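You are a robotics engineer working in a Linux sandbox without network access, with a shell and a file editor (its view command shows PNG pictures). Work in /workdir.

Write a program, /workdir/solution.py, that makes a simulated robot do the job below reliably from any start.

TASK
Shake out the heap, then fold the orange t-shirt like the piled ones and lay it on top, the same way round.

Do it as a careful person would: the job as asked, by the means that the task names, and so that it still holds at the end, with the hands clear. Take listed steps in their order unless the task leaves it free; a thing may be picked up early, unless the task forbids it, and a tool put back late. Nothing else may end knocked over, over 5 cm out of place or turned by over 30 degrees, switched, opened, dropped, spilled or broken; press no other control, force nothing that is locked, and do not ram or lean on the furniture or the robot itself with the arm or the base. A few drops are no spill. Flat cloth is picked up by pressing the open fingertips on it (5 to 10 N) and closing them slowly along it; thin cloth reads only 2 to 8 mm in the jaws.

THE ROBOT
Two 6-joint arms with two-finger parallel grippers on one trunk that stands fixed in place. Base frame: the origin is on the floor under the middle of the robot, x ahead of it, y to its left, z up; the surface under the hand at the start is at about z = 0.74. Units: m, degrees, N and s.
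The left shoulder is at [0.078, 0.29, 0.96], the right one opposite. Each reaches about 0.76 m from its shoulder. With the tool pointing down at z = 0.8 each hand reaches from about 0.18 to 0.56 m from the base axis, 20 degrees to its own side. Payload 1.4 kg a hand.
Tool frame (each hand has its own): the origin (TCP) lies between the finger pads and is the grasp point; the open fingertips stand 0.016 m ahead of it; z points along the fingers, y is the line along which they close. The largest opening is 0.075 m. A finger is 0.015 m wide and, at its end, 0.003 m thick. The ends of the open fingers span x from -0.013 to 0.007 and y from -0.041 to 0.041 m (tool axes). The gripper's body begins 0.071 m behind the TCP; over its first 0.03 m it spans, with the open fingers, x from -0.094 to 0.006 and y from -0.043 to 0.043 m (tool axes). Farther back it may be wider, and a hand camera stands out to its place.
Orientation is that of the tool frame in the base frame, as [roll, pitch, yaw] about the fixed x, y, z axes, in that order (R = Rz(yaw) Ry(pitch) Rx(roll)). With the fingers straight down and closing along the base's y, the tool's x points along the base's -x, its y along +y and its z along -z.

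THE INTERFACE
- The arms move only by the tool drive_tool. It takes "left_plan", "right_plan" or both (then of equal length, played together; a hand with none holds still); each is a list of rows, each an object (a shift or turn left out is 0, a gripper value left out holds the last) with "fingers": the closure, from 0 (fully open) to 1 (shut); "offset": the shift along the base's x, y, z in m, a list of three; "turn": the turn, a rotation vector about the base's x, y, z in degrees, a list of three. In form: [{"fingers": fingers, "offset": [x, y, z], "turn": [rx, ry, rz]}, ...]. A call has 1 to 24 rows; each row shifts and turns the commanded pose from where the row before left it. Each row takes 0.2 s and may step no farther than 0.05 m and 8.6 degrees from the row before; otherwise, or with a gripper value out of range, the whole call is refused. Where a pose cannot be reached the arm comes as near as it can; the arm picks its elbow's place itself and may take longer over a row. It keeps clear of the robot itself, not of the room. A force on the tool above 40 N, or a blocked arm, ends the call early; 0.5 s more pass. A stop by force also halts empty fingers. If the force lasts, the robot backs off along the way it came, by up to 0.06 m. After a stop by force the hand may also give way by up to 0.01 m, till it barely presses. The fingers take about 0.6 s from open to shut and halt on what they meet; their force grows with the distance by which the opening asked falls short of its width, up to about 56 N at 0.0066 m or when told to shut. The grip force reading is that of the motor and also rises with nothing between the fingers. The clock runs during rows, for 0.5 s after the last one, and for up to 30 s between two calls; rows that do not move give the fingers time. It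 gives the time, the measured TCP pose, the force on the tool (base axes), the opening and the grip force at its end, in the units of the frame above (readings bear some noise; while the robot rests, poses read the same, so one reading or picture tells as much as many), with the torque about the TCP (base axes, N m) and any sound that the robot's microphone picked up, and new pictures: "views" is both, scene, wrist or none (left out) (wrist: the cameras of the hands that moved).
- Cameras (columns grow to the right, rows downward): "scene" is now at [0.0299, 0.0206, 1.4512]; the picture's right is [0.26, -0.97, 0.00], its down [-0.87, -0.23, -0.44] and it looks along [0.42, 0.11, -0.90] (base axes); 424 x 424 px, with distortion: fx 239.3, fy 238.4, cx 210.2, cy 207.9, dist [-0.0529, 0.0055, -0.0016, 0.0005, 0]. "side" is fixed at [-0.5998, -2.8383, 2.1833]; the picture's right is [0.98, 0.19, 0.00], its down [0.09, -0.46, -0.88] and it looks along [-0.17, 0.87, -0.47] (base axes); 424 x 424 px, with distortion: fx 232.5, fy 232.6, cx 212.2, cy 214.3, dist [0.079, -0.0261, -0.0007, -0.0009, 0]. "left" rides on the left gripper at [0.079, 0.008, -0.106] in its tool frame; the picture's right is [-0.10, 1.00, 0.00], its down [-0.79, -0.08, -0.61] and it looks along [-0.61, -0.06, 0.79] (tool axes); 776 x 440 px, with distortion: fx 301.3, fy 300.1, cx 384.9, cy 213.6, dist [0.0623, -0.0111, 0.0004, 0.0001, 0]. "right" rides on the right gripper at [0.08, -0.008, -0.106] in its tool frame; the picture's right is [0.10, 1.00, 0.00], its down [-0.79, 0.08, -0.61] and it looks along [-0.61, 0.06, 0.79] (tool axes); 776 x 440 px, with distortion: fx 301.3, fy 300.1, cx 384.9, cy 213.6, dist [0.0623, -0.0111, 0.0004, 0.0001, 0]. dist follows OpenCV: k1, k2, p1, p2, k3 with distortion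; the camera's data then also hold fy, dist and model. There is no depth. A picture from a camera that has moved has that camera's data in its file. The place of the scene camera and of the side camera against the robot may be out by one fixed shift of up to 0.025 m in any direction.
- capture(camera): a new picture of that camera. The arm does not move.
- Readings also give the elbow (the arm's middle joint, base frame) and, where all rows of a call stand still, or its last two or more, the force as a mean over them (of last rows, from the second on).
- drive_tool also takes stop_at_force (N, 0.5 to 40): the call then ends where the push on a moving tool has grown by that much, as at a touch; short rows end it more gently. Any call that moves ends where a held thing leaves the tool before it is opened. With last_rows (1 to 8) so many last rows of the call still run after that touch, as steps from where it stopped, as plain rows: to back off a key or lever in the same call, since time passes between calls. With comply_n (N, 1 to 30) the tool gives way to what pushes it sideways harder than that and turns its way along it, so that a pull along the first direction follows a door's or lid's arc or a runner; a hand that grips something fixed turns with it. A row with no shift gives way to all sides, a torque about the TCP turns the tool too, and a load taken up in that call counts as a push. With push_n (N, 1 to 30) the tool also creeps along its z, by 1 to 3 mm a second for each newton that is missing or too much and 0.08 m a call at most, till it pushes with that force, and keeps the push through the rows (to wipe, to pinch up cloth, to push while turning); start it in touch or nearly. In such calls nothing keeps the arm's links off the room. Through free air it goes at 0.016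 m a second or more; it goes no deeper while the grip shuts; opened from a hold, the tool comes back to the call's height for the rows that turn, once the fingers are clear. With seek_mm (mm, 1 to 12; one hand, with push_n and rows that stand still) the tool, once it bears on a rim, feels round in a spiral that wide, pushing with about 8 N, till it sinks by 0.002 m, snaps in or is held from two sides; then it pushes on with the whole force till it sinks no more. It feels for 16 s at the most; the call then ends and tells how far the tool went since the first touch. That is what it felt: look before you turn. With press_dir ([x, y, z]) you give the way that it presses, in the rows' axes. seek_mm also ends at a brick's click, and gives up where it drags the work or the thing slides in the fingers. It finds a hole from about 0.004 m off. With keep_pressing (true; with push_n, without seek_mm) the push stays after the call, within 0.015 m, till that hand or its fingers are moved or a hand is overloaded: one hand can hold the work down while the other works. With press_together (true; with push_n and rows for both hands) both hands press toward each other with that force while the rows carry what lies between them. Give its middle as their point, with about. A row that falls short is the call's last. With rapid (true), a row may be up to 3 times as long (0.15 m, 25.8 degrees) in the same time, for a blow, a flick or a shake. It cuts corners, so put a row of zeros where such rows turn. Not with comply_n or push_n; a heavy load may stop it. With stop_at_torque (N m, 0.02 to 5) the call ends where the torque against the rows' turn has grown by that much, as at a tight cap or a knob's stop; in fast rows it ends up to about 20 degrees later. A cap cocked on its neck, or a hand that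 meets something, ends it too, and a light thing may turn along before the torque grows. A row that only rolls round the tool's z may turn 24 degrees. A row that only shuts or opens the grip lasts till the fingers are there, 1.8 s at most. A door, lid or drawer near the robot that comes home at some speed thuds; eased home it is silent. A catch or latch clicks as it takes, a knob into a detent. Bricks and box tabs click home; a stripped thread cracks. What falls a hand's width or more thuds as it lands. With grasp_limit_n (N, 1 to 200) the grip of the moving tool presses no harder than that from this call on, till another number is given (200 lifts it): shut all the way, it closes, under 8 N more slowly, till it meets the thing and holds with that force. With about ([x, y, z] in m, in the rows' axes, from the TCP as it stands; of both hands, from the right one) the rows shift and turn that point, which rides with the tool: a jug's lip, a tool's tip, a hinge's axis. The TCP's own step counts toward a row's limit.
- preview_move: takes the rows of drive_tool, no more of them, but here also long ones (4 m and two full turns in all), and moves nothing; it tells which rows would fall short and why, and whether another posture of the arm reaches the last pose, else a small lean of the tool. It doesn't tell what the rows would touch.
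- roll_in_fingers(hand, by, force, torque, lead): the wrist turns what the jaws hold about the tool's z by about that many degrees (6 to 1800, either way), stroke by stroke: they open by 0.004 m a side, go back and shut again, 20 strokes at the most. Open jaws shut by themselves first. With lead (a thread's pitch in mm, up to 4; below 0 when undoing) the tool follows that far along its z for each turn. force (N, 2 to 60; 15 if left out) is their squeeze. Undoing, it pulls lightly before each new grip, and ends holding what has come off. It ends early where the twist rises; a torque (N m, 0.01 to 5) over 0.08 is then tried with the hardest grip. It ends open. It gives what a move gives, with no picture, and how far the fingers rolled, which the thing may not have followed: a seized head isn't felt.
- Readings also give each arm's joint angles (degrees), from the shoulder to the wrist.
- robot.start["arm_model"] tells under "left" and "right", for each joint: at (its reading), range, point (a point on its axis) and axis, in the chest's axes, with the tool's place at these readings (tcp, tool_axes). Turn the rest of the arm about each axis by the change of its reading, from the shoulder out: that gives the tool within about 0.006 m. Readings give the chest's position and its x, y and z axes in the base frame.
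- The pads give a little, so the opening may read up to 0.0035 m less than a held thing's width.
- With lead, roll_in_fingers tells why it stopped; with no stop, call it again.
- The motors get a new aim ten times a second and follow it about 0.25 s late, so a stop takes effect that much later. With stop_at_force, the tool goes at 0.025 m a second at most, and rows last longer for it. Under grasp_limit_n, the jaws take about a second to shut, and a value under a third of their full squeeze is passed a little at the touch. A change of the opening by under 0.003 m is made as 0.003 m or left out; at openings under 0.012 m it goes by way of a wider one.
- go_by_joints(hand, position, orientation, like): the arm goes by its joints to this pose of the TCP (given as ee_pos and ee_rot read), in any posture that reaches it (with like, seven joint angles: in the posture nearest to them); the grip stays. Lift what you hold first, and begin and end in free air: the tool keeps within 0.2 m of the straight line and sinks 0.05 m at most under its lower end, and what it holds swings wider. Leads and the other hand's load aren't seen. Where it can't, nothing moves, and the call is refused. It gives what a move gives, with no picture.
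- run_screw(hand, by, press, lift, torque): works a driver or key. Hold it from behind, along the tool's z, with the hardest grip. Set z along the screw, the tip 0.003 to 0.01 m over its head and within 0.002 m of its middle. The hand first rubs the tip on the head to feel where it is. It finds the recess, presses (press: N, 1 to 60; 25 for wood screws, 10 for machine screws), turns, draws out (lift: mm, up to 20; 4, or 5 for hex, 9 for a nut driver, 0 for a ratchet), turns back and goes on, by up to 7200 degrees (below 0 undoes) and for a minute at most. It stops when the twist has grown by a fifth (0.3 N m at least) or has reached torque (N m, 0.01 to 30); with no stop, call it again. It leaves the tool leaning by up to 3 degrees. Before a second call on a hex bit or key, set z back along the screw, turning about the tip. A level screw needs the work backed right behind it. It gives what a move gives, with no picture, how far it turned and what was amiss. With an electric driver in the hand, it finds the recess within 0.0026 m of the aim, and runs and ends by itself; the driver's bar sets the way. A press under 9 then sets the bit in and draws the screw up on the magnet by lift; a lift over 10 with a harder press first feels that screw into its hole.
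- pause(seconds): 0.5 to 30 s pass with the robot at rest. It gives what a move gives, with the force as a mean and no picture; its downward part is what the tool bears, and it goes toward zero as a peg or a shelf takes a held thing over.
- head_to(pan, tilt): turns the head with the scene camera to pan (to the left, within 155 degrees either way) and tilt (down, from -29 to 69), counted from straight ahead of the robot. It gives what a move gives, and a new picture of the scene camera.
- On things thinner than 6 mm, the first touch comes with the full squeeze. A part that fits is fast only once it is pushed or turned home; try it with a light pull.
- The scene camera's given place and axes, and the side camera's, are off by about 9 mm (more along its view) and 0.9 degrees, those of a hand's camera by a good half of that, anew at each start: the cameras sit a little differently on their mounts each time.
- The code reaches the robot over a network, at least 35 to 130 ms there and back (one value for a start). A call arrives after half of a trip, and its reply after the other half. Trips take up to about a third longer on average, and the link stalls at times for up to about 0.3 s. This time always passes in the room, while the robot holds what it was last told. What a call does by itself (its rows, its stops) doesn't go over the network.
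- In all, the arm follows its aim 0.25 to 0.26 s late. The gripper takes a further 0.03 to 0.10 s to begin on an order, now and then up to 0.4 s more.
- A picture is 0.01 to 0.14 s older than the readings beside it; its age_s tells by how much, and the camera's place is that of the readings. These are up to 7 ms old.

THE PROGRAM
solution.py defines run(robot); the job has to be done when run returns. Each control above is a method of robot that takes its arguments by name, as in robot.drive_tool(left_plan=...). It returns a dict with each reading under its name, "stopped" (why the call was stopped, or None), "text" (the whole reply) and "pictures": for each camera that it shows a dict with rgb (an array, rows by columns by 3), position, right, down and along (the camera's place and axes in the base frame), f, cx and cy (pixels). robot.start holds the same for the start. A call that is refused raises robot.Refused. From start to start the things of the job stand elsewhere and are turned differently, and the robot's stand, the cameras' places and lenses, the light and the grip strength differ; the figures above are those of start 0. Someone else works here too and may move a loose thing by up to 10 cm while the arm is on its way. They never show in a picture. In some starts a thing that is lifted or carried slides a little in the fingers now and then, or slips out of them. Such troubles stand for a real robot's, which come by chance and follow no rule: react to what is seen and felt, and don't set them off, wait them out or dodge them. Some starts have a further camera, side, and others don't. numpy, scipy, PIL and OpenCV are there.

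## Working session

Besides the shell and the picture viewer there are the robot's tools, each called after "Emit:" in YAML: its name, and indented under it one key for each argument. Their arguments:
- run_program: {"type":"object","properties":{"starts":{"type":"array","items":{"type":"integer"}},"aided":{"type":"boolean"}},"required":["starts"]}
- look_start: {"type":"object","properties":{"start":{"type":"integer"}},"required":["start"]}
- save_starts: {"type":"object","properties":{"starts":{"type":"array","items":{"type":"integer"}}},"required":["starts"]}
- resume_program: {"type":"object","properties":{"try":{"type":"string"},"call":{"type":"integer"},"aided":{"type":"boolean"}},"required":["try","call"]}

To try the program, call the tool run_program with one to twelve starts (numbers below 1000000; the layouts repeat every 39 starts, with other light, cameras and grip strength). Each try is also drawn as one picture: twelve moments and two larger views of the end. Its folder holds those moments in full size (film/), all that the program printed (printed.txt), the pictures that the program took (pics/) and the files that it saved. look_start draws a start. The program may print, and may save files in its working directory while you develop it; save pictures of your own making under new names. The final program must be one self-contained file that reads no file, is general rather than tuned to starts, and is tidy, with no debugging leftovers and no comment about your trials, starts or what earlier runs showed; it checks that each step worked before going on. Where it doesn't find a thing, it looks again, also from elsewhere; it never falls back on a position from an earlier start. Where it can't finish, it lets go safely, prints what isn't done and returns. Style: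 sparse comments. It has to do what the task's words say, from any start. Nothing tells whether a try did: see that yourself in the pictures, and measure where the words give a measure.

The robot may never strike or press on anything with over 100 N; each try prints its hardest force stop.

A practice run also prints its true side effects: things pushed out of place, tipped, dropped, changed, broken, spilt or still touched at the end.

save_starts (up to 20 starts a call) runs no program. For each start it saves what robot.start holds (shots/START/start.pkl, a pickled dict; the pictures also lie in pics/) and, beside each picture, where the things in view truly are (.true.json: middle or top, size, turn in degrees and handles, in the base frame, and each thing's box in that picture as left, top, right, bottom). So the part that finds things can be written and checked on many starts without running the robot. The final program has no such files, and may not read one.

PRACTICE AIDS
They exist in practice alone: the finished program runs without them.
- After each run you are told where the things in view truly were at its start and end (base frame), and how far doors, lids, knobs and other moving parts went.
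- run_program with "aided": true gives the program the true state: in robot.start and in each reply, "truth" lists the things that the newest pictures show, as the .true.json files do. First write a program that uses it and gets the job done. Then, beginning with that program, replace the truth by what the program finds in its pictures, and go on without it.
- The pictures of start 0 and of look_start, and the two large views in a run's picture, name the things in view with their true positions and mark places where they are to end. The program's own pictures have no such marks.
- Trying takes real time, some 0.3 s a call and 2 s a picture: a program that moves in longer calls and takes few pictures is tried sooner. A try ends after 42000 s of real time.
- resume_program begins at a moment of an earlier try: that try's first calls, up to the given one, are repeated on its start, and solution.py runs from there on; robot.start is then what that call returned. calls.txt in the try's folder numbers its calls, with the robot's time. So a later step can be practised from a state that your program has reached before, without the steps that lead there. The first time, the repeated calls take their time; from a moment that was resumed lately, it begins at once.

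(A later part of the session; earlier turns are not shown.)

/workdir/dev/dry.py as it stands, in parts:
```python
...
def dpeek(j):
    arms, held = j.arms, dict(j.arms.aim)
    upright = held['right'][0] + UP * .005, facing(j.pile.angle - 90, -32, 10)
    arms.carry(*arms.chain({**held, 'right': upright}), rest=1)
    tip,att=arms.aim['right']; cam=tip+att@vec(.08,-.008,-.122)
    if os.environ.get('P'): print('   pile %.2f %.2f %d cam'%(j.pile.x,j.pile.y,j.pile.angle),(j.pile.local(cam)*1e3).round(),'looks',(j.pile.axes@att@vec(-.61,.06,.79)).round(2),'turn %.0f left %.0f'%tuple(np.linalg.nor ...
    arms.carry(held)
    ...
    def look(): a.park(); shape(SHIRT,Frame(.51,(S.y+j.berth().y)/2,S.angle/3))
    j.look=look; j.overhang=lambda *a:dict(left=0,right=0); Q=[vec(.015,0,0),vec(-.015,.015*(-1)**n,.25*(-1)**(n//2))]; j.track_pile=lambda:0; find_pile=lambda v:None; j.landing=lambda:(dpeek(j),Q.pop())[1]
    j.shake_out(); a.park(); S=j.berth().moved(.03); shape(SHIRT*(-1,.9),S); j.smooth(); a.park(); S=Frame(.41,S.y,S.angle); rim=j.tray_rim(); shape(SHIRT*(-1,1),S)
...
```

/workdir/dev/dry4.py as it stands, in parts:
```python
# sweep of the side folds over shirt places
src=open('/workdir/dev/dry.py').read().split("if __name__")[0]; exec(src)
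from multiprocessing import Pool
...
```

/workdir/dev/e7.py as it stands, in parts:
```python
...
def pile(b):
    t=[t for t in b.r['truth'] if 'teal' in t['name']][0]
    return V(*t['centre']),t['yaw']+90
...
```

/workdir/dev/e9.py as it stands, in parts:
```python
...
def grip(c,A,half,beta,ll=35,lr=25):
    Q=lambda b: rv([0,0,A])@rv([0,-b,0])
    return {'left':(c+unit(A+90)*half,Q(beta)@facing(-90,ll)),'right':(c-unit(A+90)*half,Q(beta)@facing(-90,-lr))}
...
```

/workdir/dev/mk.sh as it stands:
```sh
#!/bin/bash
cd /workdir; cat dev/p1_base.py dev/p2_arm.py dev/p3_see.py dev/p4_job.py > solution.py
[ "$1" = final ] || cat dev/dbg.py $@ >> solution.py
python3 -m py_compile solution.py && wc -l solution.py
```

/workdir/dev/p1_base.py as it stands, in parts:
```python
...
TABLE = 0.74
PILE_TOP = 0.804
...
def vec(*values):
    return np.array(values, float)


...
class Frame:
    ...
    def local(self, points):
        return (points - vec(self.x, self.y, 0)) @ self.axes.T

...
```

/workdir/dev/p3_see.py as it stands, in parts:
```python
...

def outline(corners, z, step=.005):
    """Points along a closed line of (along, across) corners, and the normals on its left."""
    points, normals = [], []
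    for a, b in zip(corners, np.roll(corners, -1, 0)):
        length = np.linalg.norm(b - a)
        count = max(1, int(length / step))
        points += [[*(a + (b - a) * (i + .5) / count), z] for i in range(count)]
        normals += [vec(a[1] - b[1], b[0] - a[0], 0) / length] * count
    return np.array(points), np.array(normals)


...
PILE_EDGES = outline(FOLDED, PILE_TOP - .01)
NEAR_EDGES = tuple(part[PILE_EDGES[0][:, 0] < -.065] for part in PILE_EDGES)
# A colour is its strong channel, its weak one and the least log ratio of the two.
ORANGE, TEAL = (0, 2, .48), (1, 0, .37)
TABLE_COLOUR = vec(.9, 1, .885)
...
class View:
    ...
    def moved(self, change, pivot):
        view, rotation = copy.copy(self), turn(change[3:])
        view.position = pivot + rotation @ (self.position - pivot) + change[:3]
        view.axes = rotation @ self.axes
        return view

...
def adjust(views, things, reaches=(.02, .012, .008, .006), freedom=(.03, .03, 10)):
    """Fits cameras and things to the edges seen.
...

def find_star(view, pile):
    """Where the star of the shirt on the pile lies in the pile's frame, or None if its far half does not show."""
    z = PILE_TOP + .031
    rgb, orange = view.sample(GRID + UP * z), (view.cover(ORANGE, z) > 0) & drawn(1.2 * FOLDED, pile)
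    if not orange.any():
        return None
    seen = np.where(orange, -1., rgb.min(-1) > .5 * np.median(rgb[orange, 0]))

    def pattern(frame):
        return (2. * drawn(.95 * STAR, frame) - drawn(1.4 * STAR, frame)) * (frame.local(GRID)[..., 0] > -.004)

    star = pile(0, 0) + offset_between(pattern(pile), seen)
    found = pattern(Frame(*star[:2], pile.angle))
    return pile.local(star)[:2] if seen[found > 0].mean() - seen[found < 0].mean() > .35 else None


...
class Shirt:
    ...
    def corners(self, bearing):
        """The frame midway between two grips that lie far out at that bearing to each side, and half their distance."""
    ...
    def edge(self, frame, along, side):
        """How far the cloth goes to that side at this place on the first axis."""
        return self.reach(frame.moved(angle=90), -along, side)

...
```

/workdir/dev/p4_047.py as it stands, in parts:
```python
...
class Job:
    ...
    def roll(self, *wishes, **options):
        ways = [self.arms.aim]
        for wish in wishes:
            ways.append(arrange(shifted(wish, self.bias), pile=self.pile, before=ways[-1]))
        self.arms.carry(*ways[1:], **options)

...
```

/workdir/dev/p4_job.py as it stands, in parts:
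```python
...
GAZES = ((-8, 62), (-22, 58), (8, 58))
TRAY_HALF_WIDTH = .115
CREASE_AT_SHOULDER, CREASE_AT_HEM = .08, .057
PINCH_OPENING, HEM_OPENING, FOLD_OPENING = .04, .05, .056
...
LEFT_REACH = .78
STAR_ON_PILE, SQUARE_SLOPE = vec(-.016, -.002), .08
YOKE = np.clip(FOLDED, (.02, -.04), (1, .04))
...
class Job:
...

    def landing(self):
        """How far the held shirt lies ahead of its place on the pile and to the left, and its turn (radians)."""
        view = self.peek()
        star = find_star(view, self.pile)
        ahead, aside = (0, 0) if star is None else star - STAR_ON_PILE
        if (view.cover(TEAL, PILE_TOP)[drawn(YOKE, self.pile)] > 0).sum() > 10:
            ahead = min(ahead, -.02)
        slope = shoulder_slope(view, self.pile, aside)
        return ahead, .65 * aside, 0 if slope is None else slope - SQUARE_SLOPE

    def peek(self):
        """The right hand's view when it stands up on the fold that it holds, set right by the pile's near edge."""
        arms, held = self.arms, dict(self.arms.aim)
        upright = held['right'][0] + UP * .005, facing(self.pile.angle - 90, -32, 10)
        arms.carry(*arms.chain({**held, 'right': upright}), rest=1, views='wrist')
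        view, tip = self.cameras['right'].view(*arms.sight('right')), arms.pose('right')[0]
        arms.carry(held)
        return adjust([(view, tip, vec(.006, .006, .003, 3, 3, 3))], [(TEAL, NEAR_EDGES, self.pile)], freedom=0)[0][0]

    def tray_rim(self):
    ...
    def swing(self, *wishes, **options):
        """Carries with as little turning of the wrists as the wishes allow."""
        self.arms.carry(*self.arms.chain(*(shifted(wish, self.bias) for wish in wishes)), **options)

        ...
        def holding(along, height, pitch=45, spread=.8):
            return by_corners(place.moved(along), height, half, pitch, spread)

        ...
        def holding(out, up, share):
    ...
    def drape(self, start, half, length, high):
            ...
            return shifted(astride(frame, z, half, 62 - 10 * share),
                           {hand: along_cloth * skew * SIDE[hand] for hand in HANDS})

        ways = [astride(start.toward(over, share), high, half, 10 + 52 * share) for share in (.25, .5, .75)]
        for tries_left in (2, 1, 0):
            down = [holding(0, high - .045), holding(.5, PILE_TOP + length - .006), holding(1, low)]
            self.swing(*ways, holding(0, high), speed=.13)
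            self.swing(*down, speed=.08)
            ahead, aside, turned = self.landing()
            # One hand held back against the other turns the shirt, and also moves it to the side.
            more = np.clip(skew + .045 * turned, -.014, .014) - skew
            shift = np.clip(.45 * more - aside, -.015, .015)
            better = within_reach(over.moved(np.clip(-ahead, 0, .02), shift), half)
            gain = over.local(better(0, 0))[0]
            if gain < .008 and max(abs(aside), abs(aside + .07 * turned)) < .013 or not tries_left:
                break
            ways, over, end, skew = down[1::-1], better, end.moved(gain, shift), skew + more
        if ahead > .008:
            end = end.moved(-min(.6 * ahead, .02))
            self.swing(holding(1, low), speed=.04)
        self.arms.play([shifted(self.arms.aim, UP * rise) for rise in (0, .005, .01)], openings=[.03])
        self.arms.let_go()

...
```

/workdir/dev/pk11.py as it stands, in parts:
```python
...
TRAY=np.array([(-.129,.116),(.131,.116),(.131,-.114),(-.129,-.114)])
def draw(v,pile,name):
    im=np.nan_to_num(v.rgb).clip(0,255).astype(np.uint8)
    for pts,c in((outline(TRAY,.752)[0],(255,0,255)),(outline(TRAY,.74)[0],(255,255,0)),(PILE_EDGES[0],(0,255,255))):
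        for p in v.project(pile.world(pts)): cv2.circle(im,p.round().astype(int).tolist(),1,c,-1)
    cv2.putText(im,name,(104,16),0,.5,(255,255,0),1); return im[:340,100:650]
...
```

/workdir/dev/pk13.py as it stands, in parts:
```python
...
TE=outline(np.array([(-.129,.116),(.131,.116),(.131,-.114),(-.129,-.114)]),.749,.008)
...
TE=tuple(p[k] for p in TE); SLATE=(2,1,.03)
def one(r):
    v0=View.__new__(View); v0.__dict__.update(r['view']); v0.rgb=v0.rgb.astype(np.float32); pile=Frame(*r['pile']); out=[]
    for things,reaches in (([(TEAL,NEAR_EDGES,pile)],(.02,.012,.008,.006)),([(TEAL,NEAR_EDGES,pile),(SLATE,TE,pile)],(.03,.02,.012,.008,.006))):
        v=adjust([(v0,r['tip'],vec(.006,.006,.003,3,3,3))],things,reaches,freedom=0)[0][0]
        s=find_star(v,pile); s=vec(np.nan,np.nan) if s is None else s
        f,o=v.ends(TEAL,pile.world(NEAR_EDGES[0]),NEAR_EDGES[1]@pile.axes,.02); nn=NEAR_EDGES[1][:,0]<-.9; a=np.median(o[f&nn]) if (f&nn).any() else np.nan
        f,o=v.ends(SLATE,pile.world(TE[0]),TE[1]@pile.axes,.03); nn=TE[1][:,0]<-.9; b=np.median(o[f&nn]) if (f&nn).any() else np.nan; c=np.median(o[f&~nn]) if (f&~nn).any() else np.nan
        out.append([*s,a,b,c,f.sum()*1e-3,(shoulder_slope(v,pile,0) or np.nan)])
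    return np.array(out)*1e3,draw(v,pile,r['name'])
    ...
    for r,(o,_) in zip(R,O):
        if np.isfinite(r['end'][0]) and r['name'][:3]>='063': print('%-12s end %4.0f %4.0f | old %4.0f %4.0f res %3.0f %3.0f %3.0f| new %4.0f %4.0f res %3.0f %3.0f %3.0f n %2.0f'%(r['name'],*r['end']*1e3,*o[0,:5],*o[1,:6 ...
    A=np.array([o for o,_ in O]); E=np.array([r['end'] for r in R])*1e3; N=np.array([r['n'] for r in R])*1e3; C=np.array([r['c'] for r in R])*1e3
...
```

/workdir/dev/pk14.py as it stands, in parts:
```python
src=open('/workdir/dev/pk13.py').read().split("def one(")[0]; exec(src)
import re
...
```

View /workdir/m.png

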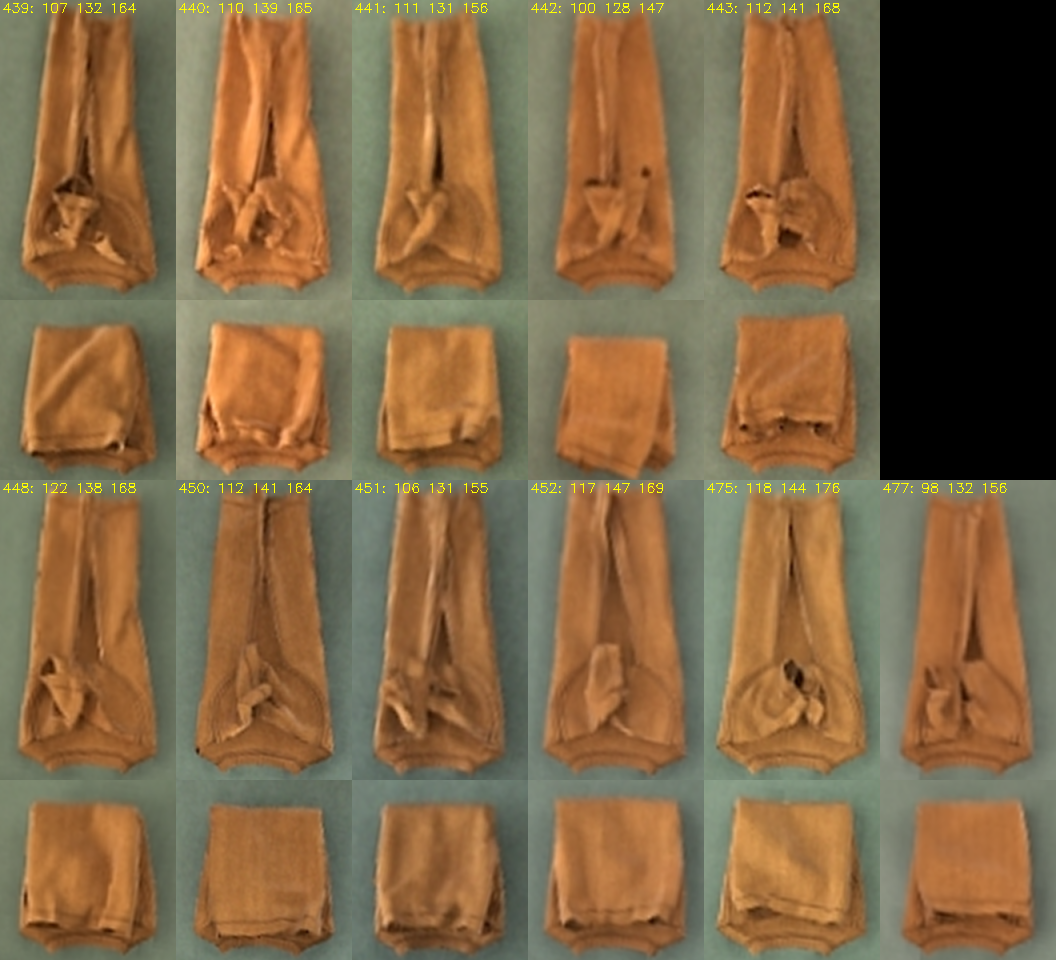

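```bash
cd /workdir; python - <<'E'
def sub(f,*prs):
    s=open(f).read()
    for a,b in prs:
        assert s.count(a)==1,a
        s=s.replace(a,b)
    open(f,'w').write(s)
sub('dev/p3_see.py',
("NEAR_EDGES = tuple(part[PILE_EDGES[0][:, 0] < -.065] for part in PILE_EDGES)\n",
 "NEAR_EDGES = tuple(part[PILE_EDGES[0][:, 0] < -.065] for part in PILE_EDGES)\n"
 "TRAY = vec(.129, .114)\n"
 "TRAY_EDGES = outline(TRAY * [(-1, 1), (1, 1), (1, -1), (-1, -1)], TABLE + .009, .008)\n"),
("ORANGE, TEAL = (0, 2, .48), (1, 0, .37)","ORANGE, TEAL, SLATE = (0, 2, .48), (1, 0, .37), (2, 1, .03)"),
("def find_star(view, pile):","def find_star(view, pile, z=PILE_TOP + .031):"),
("    z = PILE_TOP + .031\n",""))
sub('dev/p4_job.py',
("TRAY_HALF_WIDTH = .115\n",""),("TRAY_HALF_WIDTH","TRAY[1]"),
("STAR_ON_PILE, SQUARE_SLOPE = vec(-.016, -.002), .08","STAR_ON_PILE, GRIP_ON_PILE, SQUARE_SLOPE = vec(-.017, -.001), -.043, .08"),
('''    def landing(self):
        """How far the held shirt lies ahead of its place on the pile and to the left, and its turn (radians)."""
        view = self.peek()
        star = find_star(view, self.pile)
''','''    def landing(self, view, grip):
        """How far the held shirt lies ahead of its place on the pile and to the left, and its turn (radians)."""
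        star = find_star(view, self.pile, (PILE_TOP + .022 + grip[2]) / 2)
'''),
('''        """The right hand's view when it stands up on the fold that it holds, set right by the pile's near edge."""
''','''        """Stands the right hand up on the fold that it holds, and returns its view and its place over the pile."""
'''),
('''        return adjust([(view, tip, vec(.006, .006, .003, 3, 3, 3))], [(TEAL, NEAR_EDGES, self.pile)], freedom=0)[0][0]
''','''        things = [(TEAL, NEAR_EDGES, self.pile), (SLATE, TRAY_EDGES, self.pile)]
        true = adjust([(view, tip, vec(.006, .006, .003, 3, 3, 3))], things, (.03, .02, .012, .008, .006), 0)[0][0]
        return true, self.pile.local(true.position + true.axes @ view.axes.T @ (tip - view.position))
'''),
('''            ahead, aside, turned = self.landing()
''','''            view, grip = self.peek()
            ahead, aside, turned = self.landing(view, grip)
'''),
('''        if ahead > .008:
            end = end.moved(-min(.6 * ahead, .02))
            self.swing(holding(1, low), speed=.04)
''','''        end = end.moved(np.clip(.7 * (GRIP_ON_PILE - grip[0]) - .4 * ahead, -.025, .008))
        self.swing(holding(1, low), speed=.04)
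'''))
E
sed -i 's/^TRAY=/TRAY4=/; s/outline(TRAY,/outline(TRAY4,/g' dev/pk11.py
python - <<'E'
s=open('/workdir/dev/pk13.py').read()
s=s.replace("(([(TEAL,NEAR_EDGES,pile)],(.02,.012,.008,.006)),([(TEAL,NEAR_EDGES,pile),(SLATE,TE,pile)],(.03,.02,.012,.008,.006)))","(([(TEAL,NEAR_EDGES,pile),(SLATE,TE,pile)],(.03,.02,.012,.008,.006)),([(TEAL,NEAR_EDGES,pile),(SLATE,TRAY_EDGES,pile)],(.03,.02,.012,.008,.006)),([(TEAL,NEAR_EDGES,pile)],(.02,.012,.008,.006)))")
s=s.replace("if np.isfinite(r['end'][0]) and r['name'][:3]>='063':","if not (np.abs(o[0,:2]-o[1,:2]).max()<3 and np.abs(o[1,2:5]).max()<2.5 and o[1,5]>15):")
s+="    print('slope',np.nanmean(A[:,:,6],0),np.nanstd(A[:,:,6],0),np.nanstd(A[:,1,6]-A[:,2,6]))\n    k=np.argsort(A[:,1,5])[:6]; T=[O[i][1] for i in k]; Image.fromarray(np.vstack([np.hstack(T[i:i+3]) for i in (0,3)])).save('/workdir/m.png')\n"
open('/workdir/dev/pk16.py','w').write(s)
E
python dev/pk16.py
```

```text
059/173:1    end  nan  nan | old  -10   20 res   0   0   1| new  -19   19 res  -0   0  -1 n 27
059/178:1    end  -40    5 | old  -34    5 res   0   0  -1| new  -33    9 res  -0  -0  -1 n 24
059/180:3    end  -26   19 | old   -5   25 res   0  -0  -1| new   -6   21 res   0  -0  -1 n 16
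059/186:1    end  nan  nan | old  -26   -0 res   1  -0  -0| new  -26   -0 res   1  -0   0 n 15
059/186:2    end  -26    2 | old  -20   -3 res   0  -0   0| new  -18   -1 res   1  -0   1 n 15
059/187:1    end  nan  nan | old  -28   14 res   0   0  -1| new  -28   10 res  -0   0  -1 n 30
060/198:1    end  nan  nan | old  -34   -1 res  -0  -0  -1| new  -34   -5 res  -0   0   0 n 30
060/219:1    end  nan  nan | old  -28   15 res   0  -0  -1| new  -28   11 res  -0   0  -2 n 30
060/220:2    end  -11   11 | old  -20   -3 res  -0  -0   0| new  -16    3 res   0   0   1 n 27
061/235:2    end  -31    4 | old  -11   -4 res  -0   0  -1| new  -14   -2 res  -0   0  -0 n 24
061/236:2    end  -34  -15 | old  -22  -13 res   1   0   0| new  -21   -9 res   0   0   1 n 28
061/242:1    end  nan  nan | old  -30   -1 res  -0   0  -0| new  -32   -5 res  -0   0   0 n 27
061/245:2    end  -24   -0 | old  -15    7 res  -0   0  -0| new    7   15 res  -0   0  -0 n 30
061/264:1    end  nan  nan | old  -29    8 res   0  -1   0| new  -29    8 res   0  -0   0 n 12
061/264:2    end  -27   12 | old   -6   -4 res  -0  -1   0| new   -6   -4 res  -0  -0   1 n 13
062/284:1    end  nan  nan | old  -25   19 res  -0   0   0| new  -26   15 res  -0   0   0 n 28
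062/304:1    end  nan  nan | old  -35   17 res  -0   0  -1| new  -34   21 res  -0   0  -0 n 31
063/303:1    end  -25   20 | old    1   22 res  -0  -1   0| new    8   26 res   0  -1   0 n 14
063/315:1    end  nan  nan | old  -42   10 res  -0   0   0| new  -42    6 res  -0   1  -1 n 25
063/319:1    end  nan  nan | old  -28   46 res   0   0  -0| new  -27   42 res   0   0  -2 n 28
063/319:2    end  nan  nan | old  -15   36 res   0   0  -0| new  -10   34 res   0   0  -1 n 28
064/32:105   end  -13   15 | old   -3   17 res  -0  -0  -0| new    2   18 res  -0   0   0 n 27
064/38:111   end   -2   12 | old   14   11 res  -0   0   0| new    7   14 res  -0   0   0 n 27
064/405:111  end  nan  nan | old   -5   -8 res  -0   0   1| new  -11  -15 res  -0   0   0 n 30
064/405:116  end  -19   -1 | old   -7   -3 res   0   0   0| new  -12   -9 res  -0   0   0 n 29
064/406:106  end  -28   -5 | old  -19   -5 res  -0   0   0| new  -23   -6 res  -0   0   0 n 27
064/410:100  end  -24    3 | old  -10    8 res   0   0   1| new  -18    5 res  -0   0   1 n 29
065/421:108  end  nan  nan | old  -27   16 res   0  -0  -1| new  -28   12 res  -0   0  -2 n 27
065/428:098  end  nan  nan | old  -21   29 res   0  -0  -3| new  -21   29 res   0   0  -4 n 23
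065/431:098  end  -16   -3 | old   -8   -4 res  -0  -0  -1| new   -4   -1 res  -0   0   1 n 27
065/432:105  end  nan  nan | old  -39   12 res   0  -0   0| new  -42    4 res  -0   1   0 n 20
065/432:110  end  -40   -6 | old   -6    2 res  -0  -0   0| new  -14   -5 res   0   1   0 n 24
065/434:104  end  -39    1 | old  -23    4 res  -0   0   0| new  -25   -2 res  -0   0   0 n 28
065/438:125  end  nan  nan | old  -20   32 res   0   0   0| new  -23   25 res  -0   0   0 n 31
066/441:109  end  nan  nan | old  -22   -2 res  -0   0   1| new  -27   -7 res  -0   0   0 n 26
066/441:114  end  -22   -1 | old  -13    4 res  -0   0   0| new  -18   -1 res  -0   0   0 n 26
066/477:111  end  nan  nan | old   -6   32 res   0  -0  -0| new  -10   24 res  -0   0  -0 n 29
0 end [10.6  0.8] [9.2 5.4] spread [11.1  8.2]
0 neck [-104.9    4.8] [ 6.5 13.5] spread [11.1 17.7]
0 centre [-14.    1.5] [6.  6.8] spread [10.   7.1]
 res [-0.   0.  -0.1] [0.2 0.2 0.6]
1 end [10.4  0.9] [9.1 5.4] spread [11.1  8.2]
1 neck [-104.9    4.8] [ 6.9 13.6] spread [11.1 17.7]
1 centre [-13.9   1.4] [6.2 6.8] spread [10.   7.1]
 res [-0.   0.2  0.2] [0.2 0.2 0.8]
slope [31.17651191 32.60506208 45.47916784] [116.64675505 116.06447924 128.60572238] 55.46004767541629
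```

View /workdir/m.png

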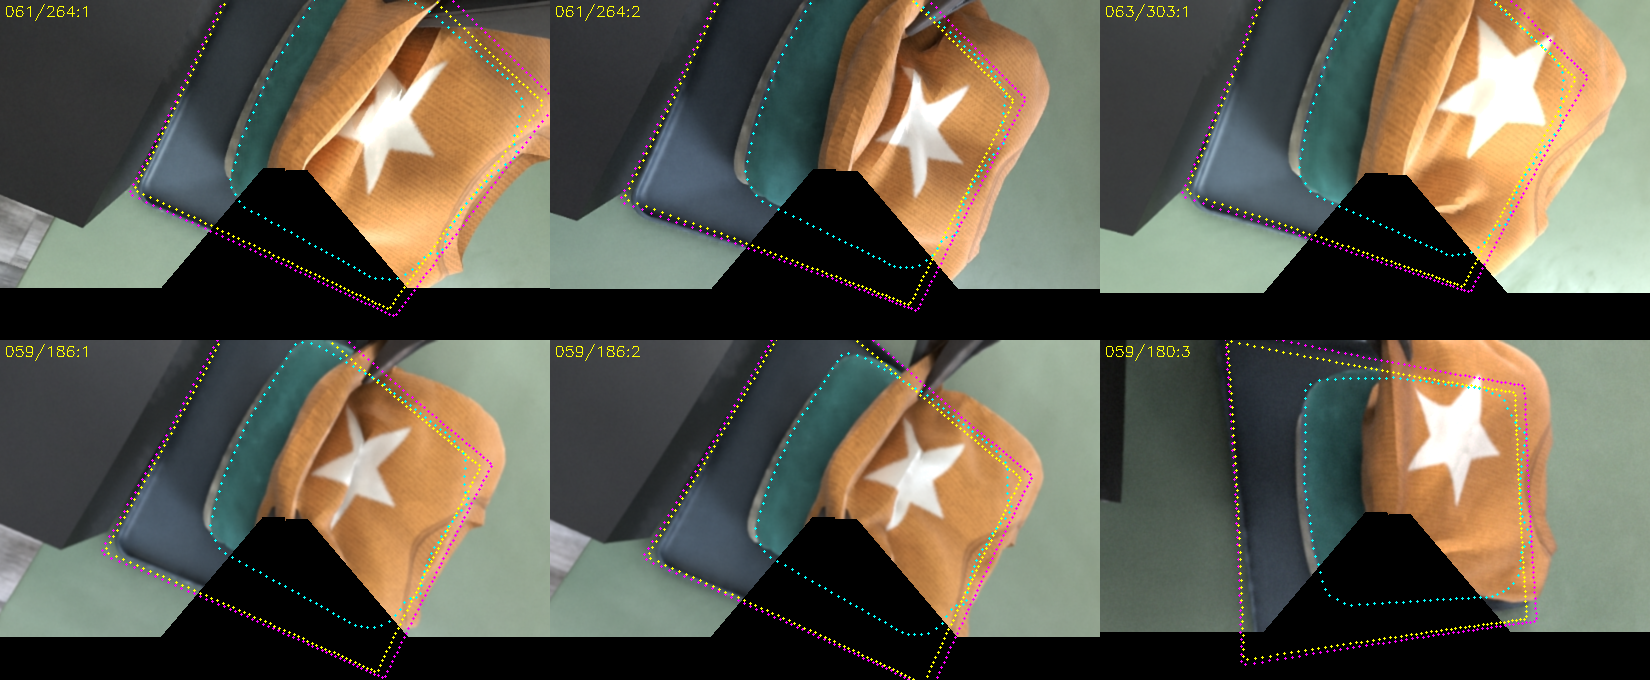

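```bash
cd /workdir; cat > dev/sub.py <<'E'
def sub(f,*prs):
    s=open(f).read()
    for a,b in prs:
        assert s.count(a)==1,a
        s=s.replace(a,b)
    open(f,'w').write(s)
E
python - <<'E'
exec(open('dev/sub.py').read())
sub('dev/p3_see.py',
("def outline(corners, z, step=.005):\n    \"\"\"Points along a closed line","def outline(corners, z, step=.005, closed=True):\n    \"\"\"Points along a line"),
("zip(corners, np.roll(corners, -1, 0)):","zip(corners, np.roll(corners, -1, 0) if closed else corners[1:]):"),
("outline(TRAY * [(-1, 1), (1, 1), (1, -1), (-1, -1)], TABLE + .009, .008)","outline(TRAY * [(.9, -1), (-1, -1), (-1, .9)], TABLE + .009, .008, closed=False)"))
sub('dev/p4_job.py',("-.043, .08","-.043, .07"))
sub('dev/dry.py',("j.landing=lambda:(dpeek(j),Q.pop())[1]","j.peek=lambda:(dpeek(j),vec(-.01,0,.84)); j.landing=lambda *a:Q.pop()"))
E
python dev/pk16.py; python dev/dry.py 0 3 7 9 13 17 19; dev/mk.sh final; awk 'length>120' solution.py; for p in 2 3 4; do cp dev/p${p}_*[a-z][a-z][a-z].py /dev/null 2>&1; done; cp dev/p2_arm.py dev/p2_068.py; cp dev/p3_see.py dev/p3_068.py; cp dev/p4_job.py dev/p4_068.py
```

```text
059/173:1    end  nan  nan | old  -10   20 res   0   0   1| new  -19   21 res   0   0   4 n 24
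059/186:1    end  nan  nan | old  -26   -0 res   1  -0  -0| new  -26   -0 res   1  -0   0 n 15
059/186:2    end  -26    2 | old  -20   -3 res   0  -0   0| new  -18   -3 res   0  -0   1 n 15
060/220:1    end  nan  nan | old  -21   13 res  -0   0  -0| new  -24    9 res  -0   0   0 n 25
061/235:2    end  -31    4 | old  -11   -4 res  -0   0  -1| new  -14   -2 res   0   0   0 n 24
061/264:1    end  nan  nan | old  -29    8 res   0  -1   0| new  -29    8 res   0  -0   0 n 13
061/264:2    end  -27   12 | old   -6   -4 res  -0  -1   0| new   -6   -4 res  -0  -0   1 n 13
063/303:1    end  -25   20 | old    1   22 res  -0  -1   0| new    1   22 res  -0  -0   0 n 15
065/428:098  end  nan  nan | old  -21   29 res   0  -0  -3| new  -21   29 res   0   0  -4 n 23
066/477:111  end  nan  nan | old   -6   32 res   0  -0  -0| new   -9   27 res  -0   0  -0 n 29
0 end [10.6  0.8] [9.2 5.4] spread [11.1  8.2]
0 neck [-104.9    4.8] [ 6.5 13.5] spread [11.1 17.7]
0 centre [-14.    1.5] [6.  6.8] spread [10.   7.1]
 res [-0.   0.  -0.1] [0.2 0.2 0.6]
1 end [10.3  0.9] [9.3 5.4] spread [11.1  8.2]
1 neck [-105.3    5. ] [ 6.6 13.6] spread [11.1 17.7]
1 centre [-14.3   1.6] [6.  6.7] spread [10.   7.1]
 res [-0.   0.1  0.3] [0.2 0.1 0.8]
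slope [31.17651191 40.66460896 45.47916784] [116.64675505 117.30408083 128.60572238] 50.39002168089457
0 t 186 {}
3 t 201 {}
7 t 202 {}
9 t 203 {}
13 t 203 {}
17 t 202 {}
19 t 201 {}
1329 solution.py
cp: target '/dev/null': Not a directory
cp: target '/dev/null': Not a directory
cp: target '/dev/null': Not a directory
```

```bash
cd /workdir; sed -i 's/-.043, .07$/-.043, .075/' dev/p4_job.py; cp dev/p4_job.py dev/p4_068.py; dev/mk.sh final; grep -n "SQUARE_SLOPE =" solution.py
```

```text
1329 solution.py
802:STAR_ON_PILE, GRIP_ON_PILE, SQUARE_SLOPE = vec(-.017, -.001), -.043, .075
```

Emit:
run_program:
  starts: [485,514,487,453,454,455,456,457,458,459,460,461]

```text
start 485: the program ran to its end; ended at 271 s after 109 calls; force stops 0; side effects: none; picture: runs/068_start485/film.png
truly, at the start (base frame, m): orange baby t-shirt middle [0.426, 0.028, 0.742], its own corners (two of the hem, then the upper outer ends) [[0.237, 0.154, 0.742], [0.25, -0.115, 0.744], [0.523, -0.176, 0.743], [0.503, 0.241, 0.743]], the middle of its top edge [0.586, 0.036, 0.742], 100% lying open; folded teal t-shirt middle [0.325, -0.377, 0.794], turned -72.0 degrees; folded blue t-shirt middle [0.328, -0.37, 0.774], turned -72.0 degrees; folded cream t-shirt middle [0.326, -0.374, 0.754], turned -73.0 degrees; clothes tray middle [0.325, -0.376, 0.746], turned -72.0 degrees
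truly, at the end (base frame, m): orange baby t-shirt middle [0.323, -0.366, 0.818], its own corners (two of the hem, then the upper outer ends) [[0.364, -0.35, 0.819], [0.393, -0.409, 0.809], [0.331, -0.357, 0.822], [0.335, -0.333, 0.813]], the middle of its top edge [0.416, -0.348, 0.795], 29% lying open; folded teal t-shirt middle [0.325, -0.377, 0.794], turned -72.0 degrees; folded blue t-shirt middle [0.327, -0.37, 0.774], turned -72.0 degrees; folded cream t-shirt middle [0.326, -0.374, 0.754], turned -73.0 degrees; clothes tray middle [0.325, -0.376, 0.746], turned -72.0 degrees

start 514: the program ran to its end; ended at 298 s after 124 calls; force stops 0; side effects: none; picture: runs/068_start514/film.png
truly, at the start (base frame, m): orange baby t-shirt middle [0.445, 0.087, 0.742], its own corners (two of the hem, then the upper outer ends) [[0.227, 0.146, 0.742], [0.325, -0.104, 0.744], [0.603, -0.075, 0.743], [0.45, 0.314, 0.743]], the middle of its top edge [0.595, 0.147, 0.742], 100% lying open; folded teal t-shirt middle [0.385, -0.342, 0.794], turned -74.0 degrees; folded blue t-shirt middle [0.389, -0.335, 0.774], turned -74.0 degrees; folded cream t-shirt middle [0.387, -0.338, 0.754], turned -75.0 degrees; clothes tray middle [0.386, -0.341, 0.746], turned -74.0 degrees
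truly, at the end (base frame, m): orange baby t-shirt middle [0.377, -0.355, 0.817], its own corners (two of the hem, then the upper outer ends) [[0.46, -0.304, 0.813], [0.484, -0.408, 0.797], [0.371, -0.345, 0.824], [0.382, -0.387, 0.809]], the middle of its top edge [0.454, -0.316, 0.818], 28% lying open; folded teal t-shirt middle [0.385, -0.342, 0.794], turned -74.0 degrees; folded blue t-shirt middle [0.389, -0.335, 0.774], turned -74.0 degrees; folded cream t-shirt middle [0.387, -0.339, 0.754], turned -75.0 degrees; clothes tray middle [0.386, -0.341, 0.746], turned -74.0 degrees

start 487: the program ran to its end; ended at 278 s after 116 calls; force stops 0; side effects: none; picture: runs/068_start487/film.png
truly, at the start (base frame, m): orange baby t-shirt middle [0.421, 0.123, 0.742], its own corners (two of the hem, then the upper outer ends) [[0.221, 0.229, 0.742], [0.26, -0.037, 0.744], [0.538, -0.071, 0.743], [0.477, 0.342, 0.743]], the middle of its top edge [0.58, 0.146, 0.742], 100% lying open; folded teal t-shirt middle [0.409, -0.33, 0.794], turned -102.0 degrees; folded blue t-shirt middle [0.412, -0.338, 0.774], turned -101.0 degrees; folded cream t-shirt middle [0.408, -0.341, 0.754], turned -102.0 degrees; clothes tray middle [0.41, -0.33, 0.746], turned -102.0 degrees
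truly, at the end (base frame, m): orange baby t-shirt middle [0.412, -0.338, 0.817], its own corners (two of the hem, then the upper outer ends) [[0.47, -0.33, 0.811], [0.457, -0.387, 0.811], [0.449, -0.339, 0.819], [0.441, -0.31, 0.813]], the middle of its top edge [0.499, -0.354, 0.794], 30% lying open; folded teal t-shirt middle [0.409, -0.33, 0.794], turned -102.0 degrees; folded blue t-shirt middle [0.412, -0.338, 0.774], turned -101.0 degrees; folded cream t-shirt middle [0.408, -0.34, 0.754], turned -102.0 degrees; clothes tray middle [0.41, -0.33, 0.746], turned -102.0 degrees

start 453: the program ran to its end; ended at 280 s after 114 calls; force stops 0; side effects: none; picture: runs/068_start453/film.png
truly, at the start (base frame, m): orange baby t-shirt middle [0.389, 0.066, 0.742], its own corners (two of the hem, then the upper outer ends) [[0.256, 0.249, 0.742], [0.175, -0.008, 0.744], [0.41, -0.16, 0.743], [0.536, 0.239, 0.743]], the middle of its top edge [0.543, 0.018, 0.742], 100% lying open; folded teal t-shirt middle [0.335, -0.4, 0.794], turned -80.0 degrees; folded blue t-shirt middle [0.339, -0.393, 0.774], turned -79.0 degrees; folded cream t-shirt middle [0.337, -0.396, 0.754], turned -81.0 degrees; clothes tray middle [0.336, -0.399, 0.746], turned -80.0 degrees
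truly, at the end (base frame, m): orange baby t-shirt middle [0.326, -0.398, 0.817], its own corners (two of the hem, then the upper outer ends) [[0.357, -0.354, 0.809], [0.379, -0.462, 0.81], [0.349, -0.391, 0.824], [0.348, -0.375, 0.808]], the middle of its top edge [0.43, -0.381, 0.795], 32% lying open; folded teal t-shirt middle [0.335, -0.4, 0.794], turned -80.0 degrees; folded blue t-shirt middle [0.339, -0.393, 0.774], turned -79.0 degrees; folded cream t-shirt middle [0.337, -0.396, 0.754], turned -81.0 degrees; clothes tray middle [0.336, -0.399, 0.746], turned -80.0 degrees

start 454: the program ran to its end; ended at 262 s after 105 calls; force stops 0; side effects: none; picture: runs/068_start454/film.png
truly, at the start (base frame, m): orange baby t-shirt middle [0.438, 0.084, 0.742], its own corners (two of the hem, then the upper outer ends) [[0.224, 0.156, 0.742], [0.307, -0.1, 0.744], [0.587, -0.087, 0.743], [0.457, 0.31, 0.743]], the middle of its top edge [0.591, 0.134, 0.742], 100% lying open; folded teal t-shirt middle [0.314, -0.289, 0.794], turned -89.0 degrees; folded blue t-shirt middle [0.319, -0.287, 0.774], turned -88.0 degrees; folded cream t-shirt middle [0.316, -0.291, 0.754], turned -90.0 degrees; clothes tray middle [0.315, -0.288, 0.746], turned -89.0 degrees
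truly, at the end (base frame, m): orange baby t-shirt middle [0.315, -0.284, 0.817], its own corners (two of the hem, then the upper outer ends) [[0.385, -0.219, 0.808], [0.37, -0.323, 0.809], [0.362, -0.271, 0.813], [0.331, -0.269, 0.809]], the middle of its top edge [0.405, -0.288, 0.801], 30% lying open; folded teal t-shirt middle [0.314, -0.289, 0.794], turned -89.0 degrees; folded blue t-shirt middle [0.319, -0.287, 0.774], turned -88.0 degrees; folded cream t-shirt middle [0.316, -0.291, 0.754], turned -90.0 degrees; clothes tray middle [0.315, -0.288, 0.746], turned -89.0 degrees

start 455: the program ran to its end; ended at 257 s after 101 calls; force stops 0; side effects: none; picture: runs/068_start455/film.png
truly, at the start (base frame, m): orange baby t-shirt middle [0.41, 0.04, 0.742], its own corners (two of the hem, then the upper outer ends) [[0.198, 0.119, 0.742], [0.273, -0.14, 0.744], [0.553, -0.137, 0.743], [0.437, 0.265, 0.743]], the middle of its top edge [0.565, 0.085, 0.742], 100% lying open; folded teal t-shirt middle [0.365, -0.405, 0.794], turned -103.0 degrees; folded blue t-shirt middle [0.368, -0.413, 0.774], turned -102.0 degrees; folded cream t-shirt middle [0.364, -0.416, 0.754], turned -104.0 degrees; clothes tray middle [0.366, -0.405, 0.746], turned -103.0 degrees
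truly, at the end (base frame, m): orange baby t-shirt middle [0.365, -0.403, 0.819], its own corners (two of the hem, then the upper outer ends) [[0.435, -0.389, 0.815], [0.4, -0.452, 0.811], [0.394, -0.407, 0.823], [0.386, -0.424, 0.818]], the middle of its top edge [0.458, -0.413, 0.801], 29% lying open; folded teal t-shirt middle [0.365, -0.405, 0.794], turned -103.0 degrees; folded blue t-shirt middle [0.367, -0.413, 0.774], turned -102.0 degrees; folded cream t-shirt middle [0.364, -0.416, 0.754], turned -104.0 degrees; clothes tray middle [0.366, -0.405, 0.746], turned -103.0 degrees

start 456: the program ran to its end; ended at 266 s after 109 calls; force stops 0; side effects: none; picture: runs/068_start456/film.png
truly, at the start (base frame, m): orange baby t-shirt middle [0.425, 0.107, 0.742], its own corners (two of the hem, then the upper outer ends) [[0.207, 0.167, 0.742], [0.305, -0.084, 0.744], [0.583, -0.056, 0.743], [0.431, 0.334, 0.743]], the middle of its top edge [0.575, 0.166, 0.742], 100% lying open; folded teal t-shirt middle [0.39, -0.317, 0.794], turned -89.0 degrees; folded blue t-shirt middle [0.395, -0.315, 0.774], turned -89.0 degrees; folded cream t-shirt middle [0.391, -0.319, 0.754], turned -90.0 degrees; clothes tray middle [0.391, -0.316, 0.746], turned -89.0 degrees
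truly, at the end (base frame, m): orange baby t-shirt middle [0.386, -0.315, 0.818], its own corners (two of the hem, then the upper outer ends) [[0.442, -0.275, 0.814], [0.448, -0.314, 0.811], [0.412, -0.315, 0.817], [0.395, -0.308, 0.815]], the middle of its top edge [0.478, -0.316, 0.804], 29% lying open; folded teal t-shirt middle [0.39, -0.317, 0.794], turned -89.0 degrees; folded blue t-shirt middle [0.395, -0.315, 0.774], turned -89.0 degrees; folded cream t-shirt middle [0.391, -0.319, 0.754], turned -90.0 degrees; clothes tray middle [0.391, -0.316, 0.746], turned -89.0 degrees

start 457: the program ran to its end; ended at 277 s after 108 calls; force stops 0; side effects: none; picture: runs/068_start457/film.png
truly, at the start (base frame, m): orange baby t-shirt middle [0.503, 0.212, 0.742], its own corners (two of the hem, then the upper outer ends) [[0.347, 0.377, 0.742], [0.3, 0.112, 0.744], [0.552, -0.009, 0.743], [0.626, 0.403, 0.743]], the middle of its top edge [0.661, 0.184, 0.742], 100% lying open; folded teal t-shirt middle [0.42, -0.229, 0.794], turned -117.0 degrees; folded blue t-shirt middle [0.422, -0.233, 0.774], turned -117.0 degrees; folded cream t-shirt middle [0.418, -0.234, 0.754], turned -118.0 degrees; clothes tray middle [0.421, -0.228, 0.746], turned -118.0 degrees
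truly, at the end (base frame, m): orange baby t-shirt middle [0.418, -0.237, 0.819], its own corners (two of the hem, then the upper outer ends) [[0.473, -0.237, 0.808], [0.444, -0.3, 0.815], [0.451, -0.244, 0.821], [0.466, -0.206, 0.816]], the middle of its top edge [0.501, -0.272, 0.799], 29% lying open; folded teal t-shirt middle [0.415, -0.238, 0.794], turned -114.0 degrees; folded blue t-shirt middle [0.418, -0.244, 0.774], turned -114.0 degrees; folded cream t-shirt middle [0.414, -0.245, 0.754], turned -115.0 degrees

start 458: the program ran to its end; ended at 364 s after 145 calls; force stops 0; side effects: none; picture: runs/068_start458/film.png
truly, at the start (base frame, m): orange baby t-shirt middle [0.403, 0.232, 0.742], its own corners (two of the hem, then the upper outer ends) [[0.278, 0.42, 0.742], [0.187, 0.167, 0.744], [0.415, 0.005, 0.743], [0.557, 0.399, 0.743]], the middle of its top edge [0.555, 0.177, 0.742], 100% lying open; folded teal t-shirt middle [0.385, -0.164, 0.794], turned -76.0 degrees; folded blue t-shirt middle [0.389, -0.157, 0.774], turned -75.0 degrees; folded cream t-shirt middle [0.387, -0.16, 0.754], turned -76.0 degrees; clothes tray middle [0.386, -0.163, 0.746], turned -76.0 degrees
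truly, at the end (base frame, m): orange baby t-shirt middle [0.385, -0.165, 0.817], its own corners (two of the hem, then the upper outer ends) [[0.44, -0.111, 0.808], [0.462, -0.202, 0.806], [0.433, -0.141, 0.819], [0.379, -0.106, 0.814]], the middle of its top edge [0.478, -0.153, 0.801], 29% lying open

start 459: the program ran to its end; ended at 264 s after 105 calls; force stops 0; side effects: none; picture: runs/068_start459/film.png
truly, at the start (base frame, m): orange baby t-shirt middle [0.396, 0.023, 0.742], its own corners (two of the hem, then the upper outer ends) [[0.25, 0.196, 0.742], [0.188, -0.066, 0.744], [0.434, -0.2, 0.743], [0.53, 0.207, 0.743]], the middle of its top edge [0.553, -0.014, 0.742], 100% lying open; folded teal t-shirt middle [0.285, -0.333, 0.794], turned -87.0 degrees; folded blue t-shirt middle [0.29, -0.33, 0.774], turned -86.0 degrees; folded cream t-shirt middle [0.287, -0.334, 0.754], turned -88.0 degrees; clothes tray middle [0.286, -0.333, 0.746], turned -87.0 degrees
truly, at the end (base frame, m): orange baby t-shirt middle [0.283, -0.328, 0.818], its own corners (two of the hem, then the upper outer ends) [[0.33, -0.285, 0.814], [0.343, -0.352, 0.812], [0.312, -0.297, 0.828], [0.282, -0.311, 0.812]], the middle of its top edge [0.378, -0.319, 0.799], 28% lying open; folded teal t-shirt middle [0.285, -0.333, 0.794], turned -87.0 degrees; folded blue t-shirt middle [0.29, -0.33, 0.774], turned -86.0 degrees; folded cream t-shirt middle [0.287, -0.334, 0.754], turned -88.0 degrees; clothes tray middle [0.286, -0.333, 0.746], turned -87.0 degrees

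start 460: the program ran to its end; ended at 275 s after 110 calls; force stops 0; side effects: none; picture: runs/068_start460/film.png
truly, at the start (base frame, m): orange baby t-shirt middle [0.448, 0.187, 0.742], its own corners (two of the hem, then the upper outer ends) [[0.231, 0.25, 0.742], [0.325, -0.002, 0.744], [0.603, 0.022, 0.743], [0.457, 0.414, 0.743]], the middle of its top edge [0.599, 0.244, 0.742], 100% lying open; folded teal t-shirt middle [0.344, -0.212, 0.794], turned -79.0 degrees; folded blue t-shirt middle [0.348, -0.205, 0.774], turned -78.0 degrees; folded cream t-shirt middle [0.346, -0.209, 0.754], turned -79.0 degrees; clothes tray middle [0.345, -0.211, 0.746], turned -79.0 degrees
truly, at the end (base frame, m): orange baby t-shirt middle [0.334, -0.212, 0.818], its own corners (two of the hem, then the upper outer ends) [[0.373, -0.16, 0.809], [0.419, -0.254, 0.806], [0.345, -0.195, 0.825], [0.337, -0.207, 0.809]], the middle of its top edge [0.425, -0.184, 0.806], 30% lying open; folded teal t-shirt middle [0.344, -0.212, 0.794], turned -79.0 degrees; folded blue t-shirt middle [0.348, -0.205, 0.774], turned -78.0 degrees; folded cream t-shirt middle [0.346, -0.209, 0.754], turned -79.0 degrees
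truly, parts that move: pizza box right side turns from 90 (shut) to 0 (open) degrees: 0 at the start, 0 to 0 on the way, 0 at the end

start 461: the program ran to its end; ended at 255 s after 104 calls; force stops 0; side effects: none; picture: runs/068_start461/film.png
truly, at the start (base frame, m): orange baby t-shirt middle [0.428, 0.046, 0.742], its own corners (two of the hem, then the upper outer ends) [[0.211, 0.111, 0.742], [0.303, -0.142, 0.744], [0.582, -0.121, 0.743], [0.44, 0.273, 0.743]], the middle of its top edge [0.58, 0.101, 0.742], 100% lying open; folded teal t-shirt middle [0.352, -0.393, 0.794], turned -81.0 degrees; folded blue t-shirt middle [0.356, -0.386, 0.774], turned -80.0 degrees; folded cream t-shirt middle [0.354, -0.39, 0.754], turned -81.0 degrees; clothes tray middle [0.352, -0.392, 0.746], turned -81.0 degrees
truly, at the end (base frame, m): orange baby t-shirt middle [0.353, -0.388, 0.817], its own corners (two of the hem, then the upper outer ends) [[0.414, -0.371, 0.812], [0.409, -0.415, 0.807], [0.378, -0.377, 0.822], [0.372, -0.371, 0.812]], the middle of its top edge [0.443, -0.379, 0.796], 29% lying open; folded teal t-shirt middle [0.351, -0.393, 0.794], turned -81.0 degrees; folded blue t-shirt middle [0.356, -0.386, 0.774], turned -80.0 degrees; folded cream t-shirt middle [0.354, -0.39, 0.754], turned -81.0 degrees; clothes tray middle [0.352, -0.392, 0.746], turned -81.0 degrees
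```

```bash
cd /workdir; python dev/fin.py 068 485 514 487 453 454 455 456 457 458 459 460 461
```

```text
 485 beyond near  -4 far   2 right -13 left  14 | size 174 x 159 (176 x 158) fill 0.91 turn   1 star [-14.  10.] 
 514 beyond near  -1 far -12 right   3 left -12 | size 163 x 149 (176 x 158) fill 0.93 turn   2 star [-49.  -3.] 
 487 beyond near -11 far   6 right  10 left  -8 | size 171 x 159 (176 x 158) fill 0.90 turn  -7 star [-12.  -2.] 
 453 beyond near  10 far   2 right  -1 left   3 | size 188 x 160 (176 x 158) fill 0.89 turn  -2 star [-16.   3.] 
 454 beyond near  -5 far   1 right  -1 left  10 | size 172 x 167 (176 x 158) fill 0.90 turn  -3 star [-22.   3.] 
 455 beyond near  -4 far   4 right  -2 left   5 | size 177 x 160 (176 x 158) fill 0.86 turn  -6 star [-18.   9.] 
 456 beyond near  -0 far  -2 right -10 left   2 | size 174 x 150 (176 x 158) fill 0.93 turn   3 star [-26.  -2.] 
 457 beyond near -12 far -10 right  -3 left   1 | size 153 x 156 (176 x 158) fill 0.92 turn  -1 star [-22.  -1.] 
 458 beyond near  -5 far   1 right   2 left   1 | size 172 x 161 (176 x 158) fill 0.90 turn   1 star [-26.  -5.] 
 459 beyond near  -6 far   4 right  -5 left   1 | size 174 x 154 (176 x 158) fill 0.92 turn   3 star [-18.   1.] 
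 460 beyond near  12 far  -0 right  -2 left  10 | size 187 x 166 (176 x 158) fill 0.87 turn   6 star [-28.   2.] 
 461 beyond near  -6 far   2 right   3 left  -2 | size 172 x 159 (176 x 158) fill 0.87 turn  -3 star [-17.   7.] 
```

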